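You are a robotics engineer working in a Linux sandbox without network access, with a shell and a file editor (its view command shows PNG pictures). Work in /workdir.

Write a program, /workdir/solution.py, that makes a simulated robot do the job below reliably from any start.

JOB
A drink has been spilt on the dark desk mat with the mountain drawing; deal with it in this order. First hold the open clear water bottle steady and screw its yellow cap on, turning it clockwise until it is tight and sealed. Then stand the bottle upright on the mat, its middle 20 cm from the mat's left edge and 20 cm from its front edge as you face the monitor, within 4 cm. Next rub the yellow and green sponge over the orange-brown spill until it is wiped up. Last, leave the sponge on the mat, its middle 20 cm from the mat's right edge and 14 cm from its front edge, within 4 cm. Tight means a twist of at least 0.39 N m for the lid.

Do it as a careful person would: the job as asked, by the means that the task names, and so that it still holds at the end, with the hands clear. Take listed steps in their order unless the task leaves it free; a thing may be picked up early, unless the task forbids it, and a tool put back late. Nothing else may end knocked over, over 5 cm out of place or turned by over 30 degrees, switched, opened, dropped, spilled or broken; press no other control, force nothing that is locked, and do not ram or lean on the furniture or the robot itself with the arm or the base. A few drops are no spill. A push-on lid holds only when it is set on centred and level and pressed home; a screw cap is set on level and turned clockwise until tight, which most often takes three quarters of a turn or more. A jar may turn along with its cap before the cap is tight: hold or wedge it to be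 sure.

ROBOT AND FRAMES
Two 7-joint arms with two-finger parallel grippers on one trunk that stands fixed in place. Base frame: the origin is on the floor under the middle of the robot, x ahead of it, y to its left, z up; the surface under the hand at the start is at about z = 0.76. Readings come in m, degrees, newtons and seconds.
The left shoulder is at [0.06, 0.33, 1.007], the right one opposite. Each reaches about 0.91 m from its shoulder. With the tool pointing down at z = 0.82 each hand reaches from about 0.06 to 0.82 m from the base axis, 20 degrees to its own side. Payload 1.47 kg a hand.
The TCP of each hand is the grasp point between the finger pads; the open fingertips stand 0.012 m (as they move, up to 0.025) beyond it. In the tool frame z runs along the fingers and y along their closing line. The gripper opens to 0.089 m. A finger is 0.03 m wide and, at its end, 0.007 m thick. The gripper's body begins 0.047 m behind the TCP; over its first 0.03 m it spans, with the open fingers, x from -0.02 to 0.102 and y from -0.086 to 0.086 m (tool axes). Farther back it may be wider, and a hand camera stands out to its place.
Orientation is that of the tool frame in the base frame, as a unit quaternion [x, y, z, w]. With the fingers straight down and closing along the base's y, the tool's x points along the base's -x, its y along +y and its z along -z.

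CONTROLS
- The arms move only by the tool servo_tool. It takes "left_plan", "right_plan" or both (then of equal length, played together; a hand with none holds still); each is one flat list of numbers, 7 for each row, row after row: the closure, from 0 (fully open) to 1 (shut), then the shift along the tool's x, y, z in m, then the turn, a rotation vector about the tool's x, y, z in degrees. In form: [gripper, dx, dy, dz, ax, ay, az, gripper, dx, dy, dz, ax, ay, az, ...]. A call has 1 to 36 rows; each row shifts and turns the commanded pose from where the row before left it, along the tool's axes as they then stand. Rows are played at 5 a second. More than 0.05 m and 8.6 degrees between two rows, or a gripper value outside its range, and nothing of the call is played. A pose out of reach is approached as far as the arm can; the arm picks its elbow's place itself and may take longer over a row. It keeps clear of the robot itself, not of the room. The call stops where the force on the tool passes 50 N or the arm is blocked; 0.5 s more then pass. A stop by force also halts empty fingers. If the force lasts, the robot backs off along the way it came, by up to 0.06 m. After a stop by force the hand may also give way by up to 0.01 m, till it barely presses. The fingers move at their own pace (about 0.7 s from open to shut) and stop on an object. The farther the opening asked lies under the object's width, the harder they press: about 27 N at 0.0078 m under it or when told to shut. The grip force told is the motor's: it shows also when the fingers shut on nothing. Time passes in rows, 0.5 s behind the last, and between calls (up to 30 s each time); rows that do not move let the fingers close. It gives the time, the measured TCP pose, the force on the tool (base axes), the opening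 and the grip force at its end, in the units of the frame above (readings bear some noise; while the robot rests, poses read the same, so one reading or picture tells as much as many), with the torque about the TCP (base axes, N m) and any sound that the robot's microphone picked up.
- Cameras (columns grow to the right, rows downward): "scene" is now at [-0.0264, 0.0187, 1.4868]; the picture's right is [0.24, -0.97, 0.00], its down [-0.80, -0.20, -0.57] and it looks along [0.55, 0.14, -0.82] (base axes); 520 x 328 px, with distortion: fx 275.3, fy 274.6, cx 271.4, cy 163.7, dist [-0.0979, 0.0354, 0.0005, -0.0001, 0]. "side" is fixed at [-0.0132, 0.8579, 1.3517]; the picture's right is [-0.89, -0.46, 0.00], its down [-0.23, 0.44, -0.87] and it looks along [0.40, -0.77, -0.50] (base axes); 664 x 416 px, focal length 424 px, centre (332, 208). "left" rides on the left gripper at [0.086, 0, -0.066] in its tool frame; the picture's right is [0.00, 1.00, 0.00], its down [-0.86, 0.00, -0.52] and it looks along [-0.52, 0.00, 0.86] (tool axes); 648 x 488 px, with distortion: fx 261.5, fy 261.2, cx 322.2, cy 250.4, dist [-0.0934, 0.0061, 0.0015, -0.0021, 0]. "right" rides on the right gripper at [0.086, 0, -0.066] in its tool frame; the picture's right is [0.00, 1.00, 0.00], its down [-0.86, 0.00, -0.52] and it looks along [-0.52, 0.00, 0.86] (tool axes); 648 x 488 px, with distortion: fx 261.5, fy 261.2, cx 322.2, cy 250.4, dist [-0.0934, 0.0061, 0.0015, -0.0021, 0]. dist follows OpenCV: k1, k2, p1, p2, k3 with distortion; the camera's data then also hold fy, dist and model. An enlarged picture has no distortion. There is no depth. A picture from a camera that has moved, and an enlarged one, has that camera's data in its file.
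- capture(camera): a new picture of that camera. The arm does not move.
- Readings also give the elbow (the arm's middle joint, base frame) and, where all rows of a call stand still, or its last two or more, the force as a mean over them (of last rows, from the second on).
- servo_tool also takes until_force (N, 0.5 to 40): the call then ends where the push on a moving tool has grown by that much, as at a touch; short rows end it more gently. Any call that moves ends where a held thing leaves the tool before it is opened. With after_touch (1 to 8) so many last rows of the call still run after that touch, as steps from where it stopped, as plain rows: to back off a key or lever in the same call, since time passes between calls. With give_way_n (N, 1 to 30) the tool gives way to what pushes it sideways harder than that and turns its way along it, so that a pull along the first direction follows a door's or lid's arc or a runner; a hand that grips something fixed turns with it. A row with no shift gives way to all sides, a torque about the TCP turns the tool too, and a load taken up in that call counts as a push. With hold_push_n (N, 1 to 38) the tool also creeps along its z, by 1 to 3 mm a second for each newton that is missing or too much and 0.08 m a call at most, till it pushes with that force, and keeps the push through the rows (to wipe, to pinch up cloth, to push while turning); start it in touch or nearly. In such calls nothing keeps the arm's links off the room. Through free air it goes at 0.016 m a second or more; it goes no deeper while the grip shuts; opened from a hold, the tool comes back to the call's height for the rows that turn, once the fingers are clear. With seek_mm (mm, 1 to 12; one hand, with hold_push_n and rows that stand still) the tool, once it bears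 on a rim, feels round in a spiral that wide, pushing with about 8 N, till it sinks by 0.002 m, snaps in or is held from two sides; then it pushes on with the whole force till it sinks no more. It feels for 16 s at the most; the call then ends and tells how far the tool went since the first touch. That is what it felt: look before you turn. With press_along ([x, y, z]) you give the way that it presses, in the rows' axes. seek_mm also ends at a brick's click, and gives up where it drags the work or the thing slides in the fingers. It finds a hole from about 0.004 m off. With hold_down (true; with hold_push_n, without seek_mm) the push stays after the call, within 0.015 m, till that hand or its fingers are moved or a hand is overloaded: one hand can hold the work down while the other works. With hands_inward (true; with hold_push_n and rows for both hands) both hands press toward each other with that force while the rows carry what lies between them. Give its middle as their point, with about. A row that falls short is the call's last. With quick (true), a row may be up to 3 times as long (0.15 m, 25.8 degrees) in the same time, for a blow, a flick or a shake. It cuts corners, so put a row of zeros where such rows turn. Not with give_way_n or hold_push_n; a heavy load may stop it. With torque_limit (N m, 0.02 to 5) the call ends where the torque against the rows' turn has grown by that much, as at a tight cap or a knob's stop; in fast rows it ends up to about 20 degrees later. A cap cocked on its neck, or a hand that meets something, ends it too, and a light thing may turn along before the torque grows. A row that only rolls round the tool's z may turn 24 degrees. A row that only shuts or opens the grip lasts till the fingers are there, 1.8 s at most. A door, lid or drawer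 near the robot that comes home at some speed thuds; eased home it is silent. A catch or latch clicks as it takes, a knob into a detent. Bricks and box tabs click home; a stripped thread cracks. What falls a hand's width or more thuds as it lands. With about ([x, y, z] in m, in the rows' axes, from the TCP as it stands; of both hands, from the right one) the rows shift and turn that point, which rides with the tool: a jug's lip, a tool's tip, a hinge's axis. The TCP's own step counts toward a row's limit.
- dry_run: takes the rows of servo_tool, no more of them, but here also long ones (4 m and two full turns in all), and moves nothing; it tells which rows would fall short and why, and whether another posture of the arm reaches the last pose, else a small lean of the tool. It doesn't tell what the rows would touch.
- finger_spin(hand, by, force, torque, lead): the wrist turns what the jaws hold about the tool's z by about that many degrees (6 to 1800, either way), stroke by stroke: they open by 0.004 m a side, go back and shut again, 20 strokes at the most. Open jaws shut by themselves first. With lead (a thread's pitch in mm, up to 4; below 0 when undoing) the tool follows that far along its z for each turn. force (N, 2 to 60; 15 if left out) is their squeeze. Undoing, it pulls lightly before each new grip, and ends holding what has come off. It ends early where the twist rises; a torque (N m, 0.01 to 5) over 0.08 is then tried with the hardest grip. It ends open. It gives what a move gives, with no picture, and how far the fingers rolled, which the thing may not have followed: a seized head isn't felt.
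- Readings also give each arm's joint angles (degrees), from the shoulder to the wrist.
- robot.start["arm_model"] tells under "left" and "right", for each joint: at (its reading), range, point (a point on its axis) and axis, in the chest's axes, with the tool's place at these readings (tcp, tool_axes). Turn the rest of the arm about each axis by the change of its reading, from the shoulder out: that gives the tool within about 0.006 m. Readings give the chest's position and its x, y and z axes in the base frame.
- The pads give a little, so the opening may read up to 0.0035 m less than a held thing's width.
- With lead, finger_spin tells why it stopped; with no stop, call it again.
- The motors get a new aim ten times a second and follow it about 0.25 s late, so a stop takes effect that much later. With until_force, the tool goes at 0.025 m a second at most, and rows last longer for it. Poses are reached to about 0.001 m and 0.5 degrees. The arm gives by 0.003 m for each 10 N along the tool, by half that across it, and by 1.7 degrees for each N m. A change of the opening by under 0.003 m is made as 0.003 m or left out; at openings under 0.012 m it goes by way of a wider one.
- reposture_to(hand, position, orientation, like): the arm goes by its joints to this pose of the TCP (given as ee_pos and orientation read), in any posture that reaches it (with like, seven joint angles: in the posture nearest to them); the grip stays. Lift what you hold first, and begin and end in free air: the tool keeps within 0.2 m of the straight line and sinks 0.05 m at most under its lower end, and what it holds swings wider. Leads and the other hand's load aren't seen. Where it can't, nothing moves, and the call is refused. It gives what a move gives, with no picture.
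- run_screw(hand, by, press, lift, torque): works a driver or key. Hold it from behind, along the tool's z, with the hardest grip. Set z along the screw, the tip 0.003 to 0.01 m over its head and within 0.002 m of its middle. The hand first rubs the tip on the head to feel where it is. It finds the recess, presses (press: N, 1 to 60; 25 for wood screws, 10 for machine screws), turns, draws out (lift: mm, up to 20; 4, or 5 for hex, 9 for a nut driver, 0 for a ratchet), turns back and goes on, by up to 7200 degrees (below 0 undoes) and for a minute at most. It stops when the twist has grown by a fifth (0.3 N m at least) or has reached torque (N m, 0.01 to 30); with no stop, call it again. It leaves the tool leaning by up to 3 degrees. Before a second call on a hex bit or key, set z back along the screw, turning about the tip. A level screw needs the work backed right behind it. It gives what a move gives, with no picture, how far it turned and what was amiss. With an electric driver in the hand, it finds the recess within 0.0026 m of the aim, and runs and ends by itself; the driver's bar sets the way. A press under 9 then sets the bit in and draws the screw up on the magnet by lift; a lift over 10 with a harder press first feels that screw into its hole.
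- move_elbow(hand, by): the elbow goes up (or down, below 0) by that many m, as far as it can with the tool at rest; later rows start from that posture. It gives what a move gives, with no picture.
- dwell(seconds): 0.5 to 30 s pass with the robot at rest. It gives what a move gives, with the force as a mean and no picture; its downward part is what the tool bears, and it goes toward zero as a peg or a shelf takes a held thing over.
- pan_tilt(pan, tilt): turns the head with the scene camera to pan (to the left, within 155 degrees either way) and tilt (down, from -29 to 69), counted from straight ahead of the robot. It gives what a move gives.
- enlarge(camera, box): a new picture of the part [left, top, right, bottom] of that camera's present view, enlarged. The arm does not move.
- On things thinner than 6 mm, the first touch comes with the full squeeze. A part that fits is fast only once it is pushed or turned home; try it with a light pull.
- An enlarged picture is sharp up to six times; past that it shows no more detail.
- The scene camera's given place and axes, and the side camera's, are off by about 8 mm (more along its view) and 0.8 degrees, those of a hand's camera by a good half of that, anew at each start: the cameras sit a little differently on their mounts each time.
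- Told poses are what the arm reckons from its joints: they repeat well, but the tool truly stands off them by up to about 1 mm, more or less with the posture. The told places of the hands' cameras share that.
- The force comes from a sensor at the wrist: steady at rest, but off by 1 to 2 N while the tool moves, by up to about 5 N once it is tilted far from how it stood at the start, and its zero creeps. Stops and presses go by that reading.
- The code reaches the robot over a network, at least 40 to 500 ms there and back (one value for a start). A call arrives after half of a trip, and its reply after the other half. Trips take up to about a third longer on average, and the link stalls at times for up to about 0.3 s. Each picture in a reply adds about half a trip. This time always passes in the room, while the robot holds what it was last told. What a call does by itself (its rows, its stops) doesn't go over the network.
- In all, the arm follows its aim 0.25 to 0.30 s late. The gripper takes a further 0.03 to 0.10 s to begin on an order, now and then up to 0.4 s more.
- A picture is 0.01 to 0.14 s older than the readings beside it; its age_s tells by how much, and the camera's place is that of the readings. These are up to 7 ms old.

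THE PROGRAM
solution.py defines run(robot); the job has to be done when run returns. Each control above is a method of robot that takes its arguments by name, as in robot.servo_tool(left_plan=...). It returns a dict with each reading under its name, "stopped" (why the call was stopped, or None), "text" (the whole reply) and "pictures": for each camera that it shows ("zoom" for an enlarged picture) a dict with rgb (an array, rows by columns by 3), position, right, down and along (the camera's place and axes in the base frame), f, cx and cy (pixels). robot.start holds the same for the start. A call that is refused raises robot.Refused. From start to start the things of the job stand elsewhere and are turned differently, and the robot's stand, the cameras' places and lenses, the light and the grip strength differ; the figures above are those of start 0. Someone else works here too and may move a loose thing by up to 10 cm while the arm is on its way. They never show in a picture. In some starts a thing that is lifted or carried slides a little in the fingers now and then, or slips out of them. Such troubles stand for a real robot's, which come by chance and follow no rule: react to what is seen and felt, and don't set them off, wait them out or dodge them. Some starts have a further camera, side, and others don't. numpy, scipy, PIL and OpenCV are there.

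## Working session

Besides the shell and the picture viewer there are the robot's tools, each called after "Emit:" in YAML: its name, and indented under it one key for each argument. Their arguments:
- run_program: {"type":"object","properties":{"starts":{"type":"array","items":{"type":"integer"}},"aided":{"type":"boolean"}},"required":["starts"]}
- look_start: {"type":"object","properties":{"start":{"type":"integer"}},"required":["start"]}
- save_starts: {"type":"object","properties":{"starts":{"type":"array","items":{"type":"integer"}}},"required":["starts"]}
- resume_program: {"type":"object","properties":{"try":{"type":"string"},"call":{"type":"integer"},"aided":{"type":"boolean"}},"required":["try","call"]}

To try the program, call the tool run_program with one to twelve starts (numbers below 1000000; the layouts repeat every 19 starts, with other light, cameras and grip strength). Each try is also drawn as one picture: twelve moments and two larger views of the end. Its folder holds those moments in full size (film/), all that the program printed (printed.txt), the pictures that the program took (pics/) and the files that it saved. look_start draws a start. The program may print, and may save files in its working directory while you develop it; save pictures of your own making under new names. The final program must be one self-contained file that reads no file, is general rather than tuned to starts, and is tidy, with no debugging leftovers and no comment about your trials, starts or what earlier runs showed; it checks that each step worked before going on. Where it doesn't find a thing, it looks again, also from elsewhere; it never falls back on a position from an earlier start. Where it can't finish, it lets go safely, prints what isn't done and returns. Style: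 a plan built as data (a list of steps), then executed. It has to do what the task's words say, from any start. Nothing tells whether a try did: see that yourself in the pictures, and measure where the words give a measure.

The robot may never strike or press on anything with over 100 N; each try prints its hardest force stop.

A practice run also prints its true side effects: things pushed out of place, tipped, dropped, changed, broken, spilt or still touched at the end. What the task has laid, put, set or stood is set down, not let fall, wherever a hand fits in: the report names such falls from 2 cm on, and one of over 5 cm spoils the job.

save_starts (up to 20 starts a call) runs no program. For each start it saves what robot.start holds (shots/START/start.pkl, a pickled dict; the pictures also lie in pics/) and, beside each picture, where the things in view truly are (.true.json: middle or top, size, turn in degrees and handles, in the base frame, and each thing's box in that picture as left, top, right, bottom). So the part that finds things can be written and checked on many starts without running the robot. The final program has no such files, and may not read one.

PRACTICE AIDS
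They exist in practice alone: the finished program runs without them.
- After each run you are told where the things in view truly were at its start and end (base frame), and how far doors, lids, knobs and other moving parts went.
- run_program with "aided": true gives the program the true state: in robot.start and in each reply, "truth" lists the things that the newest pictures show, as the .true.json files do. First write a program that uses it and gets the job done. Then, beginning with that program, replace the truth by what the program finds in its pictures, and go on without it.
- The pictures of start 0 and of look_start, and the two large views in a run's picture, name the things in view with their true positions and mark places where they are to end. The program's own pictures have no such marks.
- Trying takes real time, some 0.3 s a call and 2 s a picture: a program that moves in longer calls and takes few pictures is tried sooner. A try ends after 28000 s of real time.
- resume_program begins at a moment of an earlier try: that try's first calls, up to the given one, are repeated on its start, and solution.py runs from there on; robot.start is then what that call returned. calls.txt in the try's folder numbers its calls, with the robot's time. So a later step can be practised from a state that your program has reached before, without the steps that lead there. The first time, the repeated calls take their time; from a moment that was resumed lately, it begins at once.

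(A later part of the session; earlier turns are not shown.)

View /workdir/runs/024_start218/film.png

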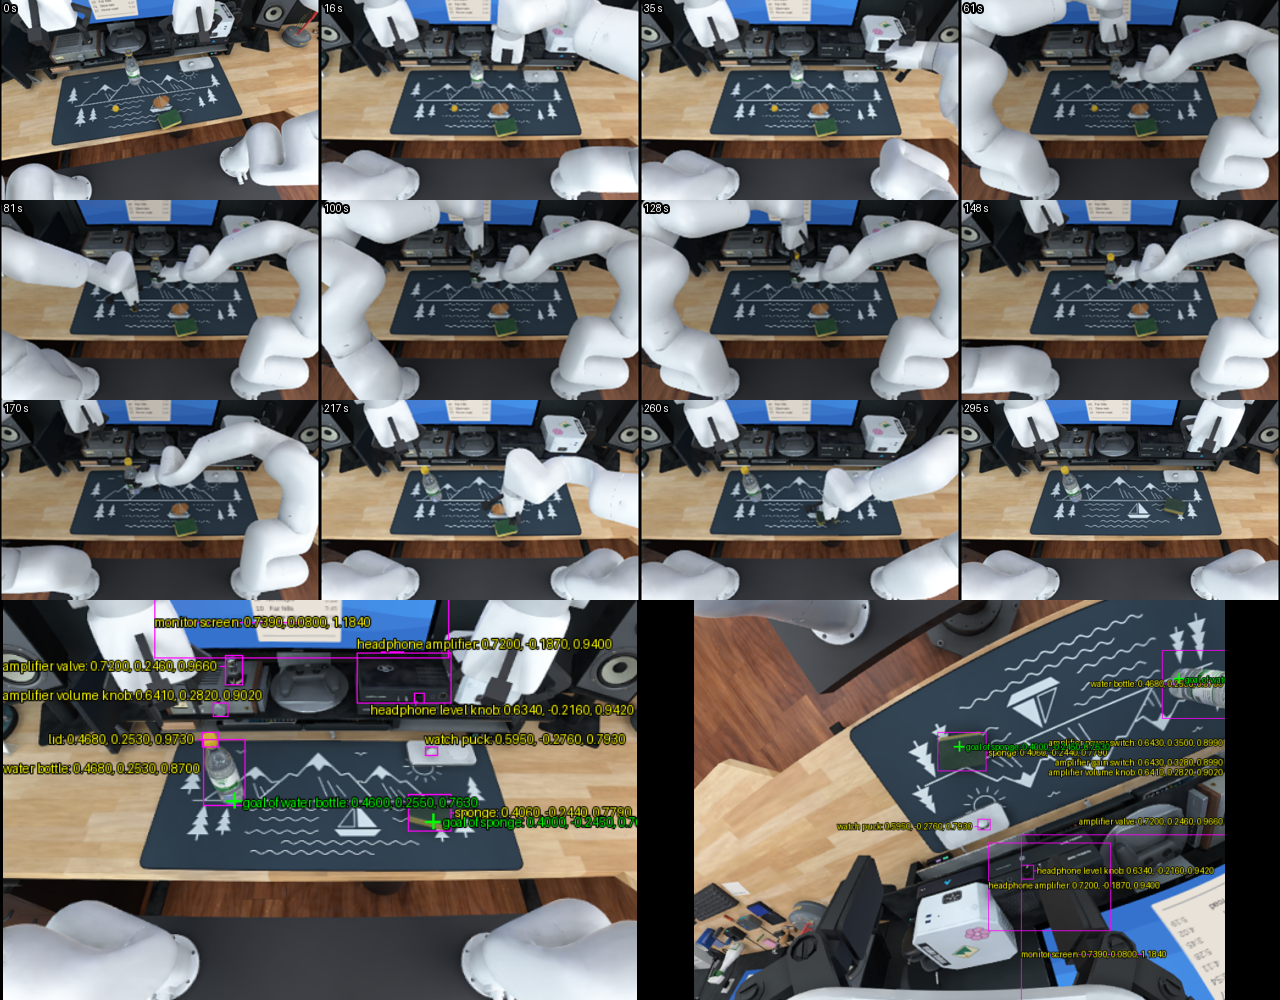

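```bash
cd /workdir && cat > solution.py <<'E'
def run(robot):
    s = robot.start
    print("STOPPED:", s.get("stopped"))
    print(s.get("text", "")[:900])
    for k in ("left_ee_pos", "left_ft_force", "left_grip_width", "right_ee_pos", "right_ft_force", "right_torque", "right_grip_width"):
        print(k, s.get(k))
    r = robot.capture(camera="scene")
    t = r.get("truth")
    print([x for x in (t if isinstance(t, list) else [t]) if "bottle" in str(x) or "'lid'" in str(x)][:3] if isinstance(t, list) else str(t)[:600])
E
```

```text
(no output)
```

Emit:
resume_program:
  try: "024_start218"
  call: 60

```text
start 218: the program ran to its end; ended at 101 s after 1 calls; force stops 0; side effects: water bottle is still touched; water bottle/cap is still touched; sponge was laid on the spill, not wiped over it; picture: runs/025_start218/film.png
truly, at the start (base frame, m): water bottle middle [0.554, 0.042, 0.87], turned -109.0 degrees; desk mat top [0.42, 0.01, 0.763], turned -90.0 degrees; sponge middle [0.293, -0.093, 0.779]; headphone level knob middle [0.634, -0.216, 0.942], turned to 0.0 degrees (shut 0.0, open 270.0); lens cover middle [0.689, 0.096, 1.4], turned to -0.0 degrees (shut 0.0, open 150.0); monitor screen middle [0.739, 0.08, 1.184], turned to -0.0 degrees (shut 0.0, open 14.0); headphone amplifier middle [0.72, -0.187, 0.94], turned -90.0 degrees; webcam middle [0.731, 0.095, 1.383], turned -91.0 degrees; desk mat middle [0.46, -0.005, 0.762], turned -90.0 degrees; amplifier volume knob middle [0.641, 0.282, 0.902], turned to 0.0 degrees (shut 0.0, open 270.0); audio converter middle [0.721, -0.183, 0.897], turned -90.0 degrees; lid middle [0.4, 0.15, 0.77], turned -90.0 degrees; watch puck middle [0.595, -0.276, 0.793], turned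 to 0.0 degrees (shut 0.0, open 88.0)
truly, at the end (base frame, m): water bottle middle [0.554, 0.042, 0.87], turned -109.0 degrees; desk mat top [0.42, 0.01, 0.763], turned -90.0 degrees; sponge middle [0.293, -0.093, 0.779]; lid middle [0.555, 0.043, 0.976], turned -92.0 degrees; desk mat middle [0.461, -0.005, 0.762], turned -90.0 degrees; remote control middle [0.678, -0.054, 0.826], turned -90.0 degrees; organiser tray middle [0.696, -0.046, 0.825], turned -90.0 degrees; usb plug middle [0.681, -0.008, 0.763], turned -76.0 degrees; remote control middle [0.678, 0.194, 0.826], turned -90.0 degrees; monitor middle [0.758, 0.058, 0.879], turned -91.0 degrees; game controller middle [0.745, 0.058, 0.918], turned -84.0 degrees; organiser tray middle [0.697, 0.194, 0.825], turned -90.0 degrees; portable drive middle [0.732, 0.178, 0.895], turned -90.0 degrees; monitor turntable middle [0.797, 0.072, 1.011], turned to 0.0 degrees (shut 0.0, open 6.0); amplifier volume knob middle [0.641, 0.282, 0.902], turned to 0.0 degrees (shut 0.0, open 270.0); amplifier valve middle [0.72, 0.246, 0.966], turned -90.0 degrees
truly, parts that move: headphone level knob turns from 0 (shut) to 270 (open) degrees: 0 at the start, 0 to 0 on the way, 0 at the end; lens cover turns from 0 (shut) to 150 (open) degrees: -0 at the start, -0 to -0 on the way, -0 at the end; monitor screen turns from 0 (shut) to 14 (open) degrees: -0 at the start, -0 to -0 on the way, -0 at the end; amplifier volume knob turns from 0 (shut) to 270 (open) degrees: 0 at the start, 0 to 0 on the way, 0 at the end; watch puck turns from 0 (shut) to 88 (open) degrees: 0 at the start, 0 to 0 on the way, 0 at the end; monitor turntable turns from 0 (shut) to 6 (open) degrees: 0 at the start, 0 to 0 on the way, 0 at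 the end
STOPPED: stopped in row 14 (left hand): the force on the tool changed by as much as was asked; the commanded pose now lies on the row's line, as far along as the tool got
clock: 100.5
left_ee_pos: [0.5549, 0.0438, 0.9921]
left_orientation: [0.538, 0.843, 0.001, -0.001]
left_ft_force: [0.5, 0.0, 0.4]
left_torque: [0.01, -0.01, 0.02]
left_grip_width: 0.0307
left_gripper_force: 27.8
left_joint angles: [38.6, 19.6, -10.4, 87.8, 3.5, 73.2, 142.7]
left_elbow: [0.1809, 0.246, 1.2659]
right_ee_pos: [0.5524, 0.0397, 0.8745]
right_orientation: [-0.432, 0.723, 0.278, 0.463]
right_ft_force: [-1.1, 0.1, 0.6]
right_torque: [-0.05, -0.02, -0.04]
right_grip_width: 0.0605
right_gripper_force: 23.6
right_joint angles: [-8.5, 28.2, 42.5, 118.8, 128.3, 23.7, 17.7]
right_elbow: [0.2361, -0.32, 1.247]
left joints allow a turn about the tool's z of: [330.0, -30.0]
chest position: [-0.0, 0.0001, 1.0071]
chest axes: [[1.0, 0.0, 0.0], [0.0, 1.0, 0.0], [0.0, 0.0, 1.0]]
head pan, tilt: [-0.1, 56.0]
stopped in row 14 (left hand): the force on the tool changed by as much as was asked;
left_ee_pos [0.5549, 0.0438, 0.9921]
left_ft_force [0.5, 0.0, 0.4]
left_grip_width 0.0307
right_ee_pos [0.5524, 0.0397, 0.8745]
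right_ft_force [-1.1, 0.1, 0.6]
right_torque [-0.05, -0.02, -0.04]
right_grip_width 0.0605
None
```

Emit:
resume_program:
  try: "024_start218"
  call: 85

```text
start 218: the program ran to its end; ended at 145 s after 1 calls; force stops 0; side effects: water bottle is still touched; sponge was laid on the spill, not wiped over it; picture: runs/026_start218/film.png
truly, at the start (base frame, m): water bottle middle [0.554, 0.042, 0.87], turned -109.0 degrees; desk mat top [0.42, 0.01, 0.763], turned -90.0 degrees; sponge middle [0.293, -0.093, 0.779]; headphone level knob middle [0.634, -0.216, 0.942], turned to 0.0 degrees (shut 0.0, open 270.0); lens cover middle [0.689, 0.096, 1.4], turned to -0.0 degrees (shut 0.0, open 150.0); monitor screen middle [0.739, 0.08, 1.184], turned to -0.0 degrees (shut 0.0, open 14.0); headphone amplifier middle [0.72, -0.187, 0.94], turned -90.0 degrees; webcam middle [0.731, 0.095, 1.383], turned -91.0 degrees; desk mat middle [0.46, -0.005, 0.762], turned -90.0 degrees; amplifier volume knob middle [0.641, 0.282, 0.902], turned to 0.0 degrees (shut 0.0, open 270.0); audio converter middle [0.721, -0.183, 0.897], turned -90.0 degrees; lid middle [0.4, 0.15, 0.77], turned -90.0 degrees; watch puck middle [0.595, -0.276, 0.793], turned to 0.0 degrees (shut 0.0, open 88.0)
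truly, at the end (base frame, m): water bottle middle [0.546, 0.063, 0.87], turned -103.0 degrees; desk mat top [0.42, 0.01, 0.763], turned -90.0 degrees; sponge middle [0.293, -0.093, 0.779]; lid middle [0.546, 0.063, 0.973], turned 14.0 degrees; desk mat middle [0.461, -0.005, 0.762], turned -90.0 degrees; remote control middle [0.678, -0.054, 0.826], turned -90.0 degrees; usb plug middle [0.681, -0.008, 0.763], turned -76.0 degrees; organiser tray middle [0.696, -0.046, 0.825], turned -90.0 degrees; remote control middle [0.678, 0.194, 0.826], turned -90.0 degrees; organiser tray middle [0.697, 0.194, 0.825], turned -90.0 degrees; monitor middle [0.758, 0.058, 0.879], turned -91.0 degrees; game controller middle [0.745, 0.058, 0.918], turned -84.0 degrees; portable drive middle [0.732, 0.178, 0.895], turned -90.0 degrees; grey controller pairing button middle [0.779, 0.061, 0.934], slid to -0.0 (shut 0.0, open 0.002); amplifier volume knob middle [0.641, 0.282, 0.902], turned to 0.0 degrees (shut 0.0, open 270.0); headphone amplifier power switch middle [0.635, -0.167, 0.94], turned to -0.0 degrees (shut 0.0, open 34.0)
truly, parts that move: headphone level knob turns from 0 (shut) to 270 (open) degrees: 0 at the start, 0 to 0 on the way, 0 at the end; lens cover turns from 0 (shut) to 150 (open) degrees: -0 at the start, -0 to -0 on the way, -0 at the end; monitor screen turns from 0 (shut) to 14 (open) degrees: -0 at the start, -0 to -0 on the way, -0 at the end; amplifier volume knob turns from 0 (shut) to 270 (open) degrees: 0 at the start, 0 to 0 on the way, 0 at the end; watch puck turns from 0 (shut) to 88 (open) degrees: 0 at the start, 0 to 0 on the way, 0 at the end; headphone amplifier power switch turns from 0 (shut) to 34 (open) degrees: -0 at the start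, -0 to -0 on the way, -0 at the end; grey controller pairing button slides from 0 (shut) to 2 (open) mm: -0 at the start, -0 to -0 on the way, -0 at the end; monitor turntable turns from 0 (shut) to 6 (open) degrees: 0 at the start, 0 to 0 on the way, 0 at the end
STOPPED: stopped in row 1 (right hand): the force on the tool changed by as much as was asked; the commanded pose now lies on the row's line, as far along as the tool got
clock: 144.8
left_ee_pos: [0.4673, 0.2492, 1.1332]
left_orientation: [-0.289, 0.957, 0.0, 0.0]
left_ft_force: [0.2, -0.3, -0.2]
left_torque: [0.05, 0.03, 0.0]
left_grip_width: 0.0496
left_gripper_force: 0.0
left_joint angles: [-3.8, -11.2, 13.0, 101.2, 2.5, 89.7, -137.5]
left_elbow: [0.0539, 0.318, 1.3039]
right_ee_pos: [0.5443, 0.0613, 0.8855]
right_orientation: [-0.445, 0.715, 0.287, 0.457]
right_ft_force: [-0.3, 0.8, -1.3]
right_torque: [-0.05, -0.01, -0.04]
right_grip_width: 0.0592
right_gripper_force: 27.4
right_joint angles: [-6.8, 28.1, 43.7, 117.4, 126.3, 22.1, 20.3]
right_elbow: [0.2351, -0.314, 1.247]
right joints allow a turn about the tool's z of: [230.0, -210.0]
chest position: [-0.0, 0.0001, 1.0071]
chest axes: [[1.0, 0.0, 0.0], [0.0, 1.0, 0.0], [0.0, 0.0, 1.0]]
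head pan, tilt: [-0.1, 56.0]
stopped in row 1 (right hand): the force on the tool changed by as much as was asked
left_ee_pos [0.4673, 0.2492, 1.1332]
left_ft_force [0.2, -0.3, -0.2]
left_grip_width 0.0496
right_ee_pos [0.5443, 0.0613, 0.8855]
right_ft_force [-0.3, 0.8, -1.3]
right_torque [-0.05, -0.01, -0.04]
right_grip_width 0.0592
None
```

Emit:
resume_program:
  try: "019_start209"
  call: 81

```text
start 209: the program ran to its end; ended at 158 s after 1 calls; force stops 0; side effects: water bottle is still touched; sponge was laid on the spill, not wiped over it; picture: runs/027_start209/film.png
truly, at the start (base frame, m): water bottle middle [0.504, 0.156, 0.87], turned -102.0 degrees; desk mat top [0.37, 0.06, 0.763], turned -90.0 degrees; sponge middle [0.493, 0.006, 0.779]; headphone level knob middle [0.584, -0.166, 0.942], turned to 0.0 degrees (shut 0.0, open 270.0); computer power button middle [0.589, -0.285, 0.979], slid to -0.0 (shut 0.0, open 0.002); input button middle [0.592, -0.166, 0.898], slid to -0.0 (shut 0.0, open 0.002); amplifier volume knob middle [0.591, 0.332, 0.902], turned to 0.0 degrees (shut 0.0, open 270.0); headphone amplifier middle [0.67, -0.136, 0.94], turned -90.0 degrees; amplifier valve middle [0.67, 0.296, 0.966], turned -90.0 degrees; lid middle [0.35, 0.2, 0.77], turned -90.0 degrees; monitor screen middle [0.689, 0.13, 1.184], turned to -0.0 degrees (shut 0.0, open 14.0); audio converter middle [0.671, -0.133, 0.897], turned -90.0 degrees; valve amplifier middle [0.677, 0.358, 0.906], turned -90.0 degrees; desk mat middle [0.411, 0.046, 0.762], turned -90.0 degrees; watch puck middle [0.545, -0.226, 0.793], turned to 0.0 degrees (shut 0.0, open 88.0); portable drive middle [0.682, 0.228, 0.895], turned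 -90.0 degrees
truly, at the end (base frame, m): water bottle middle [0.448, 0.242, 0.878], turned -89.0 degrees; desk mat top [0.37, 0.06, 0.763], turned -90.0 degrees; sponge middle [0.493, 0.006, 0.779]; lid middle [0.448, 0.242, 0.982], turned 27.0 degrees; amplifier volume knob middle [0.591, 0.332, 0.902], turned to 0.0 degrees (shut 0.0, open 270.0); remote control middle [0.628, 0.244, 0.826], turned -90.0 degrees; organiser tray middle [0.646, 0.244, 0.825], turned -90.0 degrees; desk mat middle [0.411, 0.046, 0.762], turned -90.0 degrees; portable drive middle [0.682, 0.228, 0.895], turned -90.0 degrees; amplifier valve middle [0.67, 0.296, 0.966], turned -90.0 degrees; valve amplifier middle [0.677, 0.358, 0.906], turned -90.0 degrees; game controller middle [0.695, 0.108, 0.918], turned -84.0 degrees; monitor middle [0.708, 0.108, 0.879], turned -91.0 degrees; usb plug middle [0.631, 0.042, 0.763], turned -76.0 degrees; stylus middle [0.685, 0.411, 0.816], turned -88.0 degrees; remote control middle [0.628, -0.004, 0.826], turned -90.0 degrees
truly, parts that move: headphone level knob turns from 0 (shut) to 270 (open) degrees: 0 at the start, 0 to 0 on the way, 0 at the end; computer power button slides from 0 (shut) to 2 (open) mm: -0 at the start, -0 to -0 on the way, -0 at the end; input button slides from 0 (shut) to 2 (open) mm: -0 at the start, -0 to -0 on the way, -0 at the end; amplifier volume knob turns from 0 (shut) to 270 (open) degrees: 0 at the start, 0 to 0 on the way, 0 at the end; monitor screen turns from 0 (shut) to 14 (open) degrees: -0 at the start, -0 to -0 on the way, -0 at the end; watch puck turns from 0 (shut) to 88 (open) degrees: 0 at the start, 0 to 0 on the way, 0 at the end; lens cover turns from 0 (shut) to 150 (open) degrees: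 -0 at the start, -0 to -0 on the way, -0 at the end; monitor turntable turns from 0 (shut) to 6 (open) degrees: 0 at the start, 0 to 0 on the way, 0 at the end
STOPPED: stopped in row 3 (right hand): the force on the tool changed by as much as was asked; the commanded pose now lies on the row's line, as far along as the tool got
clock: 157.2
left_ee_pos: [0.4146, 0.2883, 1.1321]
left_orientation: [-0.331, 0.943, -0.002, 0.0]
left_ft_force: [0.2, 0.2, 0.1]
left_torque: [-0.02, 0.02, 0.0]
left_grip_width: 0.0499
left_gripper_force: 0.0
left_joint angles: [2.3, -22.1, 3.3, 111.6, 1.3, 90.4, -135.9]
left_elbow: [-0.002, 0.329, 1.2979]
right_ee_pos: [0.4468, 0.2375, 0.8845]
right_orientation: [-0.546, 0.644, 0.348, 0.408]
right_ft_force: [0.0, -0.4, -4.4]
right_torque: [0.06, 0.01, 0.0]
right_grip_width: 0.06
right_gripper_force: 25.7
right_joint angles: [12.9, 41.7, 47.5, 100.8, 119.7, 11.3, 20.8]
right_elbow: [0.2671, -0.2429, 1.2022]
right joints allow a turn about the tool's z of: [230.0, -220.0]
chest position: [0.0, -0.0, 1.0071]
chest axes: [[1.0, 0.0, 0.0], [0.0, 1.0, 0.0], [0.0, 0.0, 1.0]]
head pan, tilt: [0.0, 56.0]
stopped in row 3 (right hand): the force on the tool changed by as much as was asked; the co
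left_ee_pos [0.4146, 0.2883, 1.1321]
left_ft_force [0.2, 0.2, 0.1]
left_grip_width 0.0499
right_ee_pos [0.4468, 0.2375, 0.8845]
right_ft_force [0.0, -0.4, -4.4]
right_torque [0.06, 0.01, 0.0]
right_grip_width 0.06
None
```

```bash
cd /workdir && cp solution.py dev/probe.py && cp dev/final_v1.py solution.py && cmp solution.py runs/024_start218/solution.py && echo restored
```

```text
restored
```

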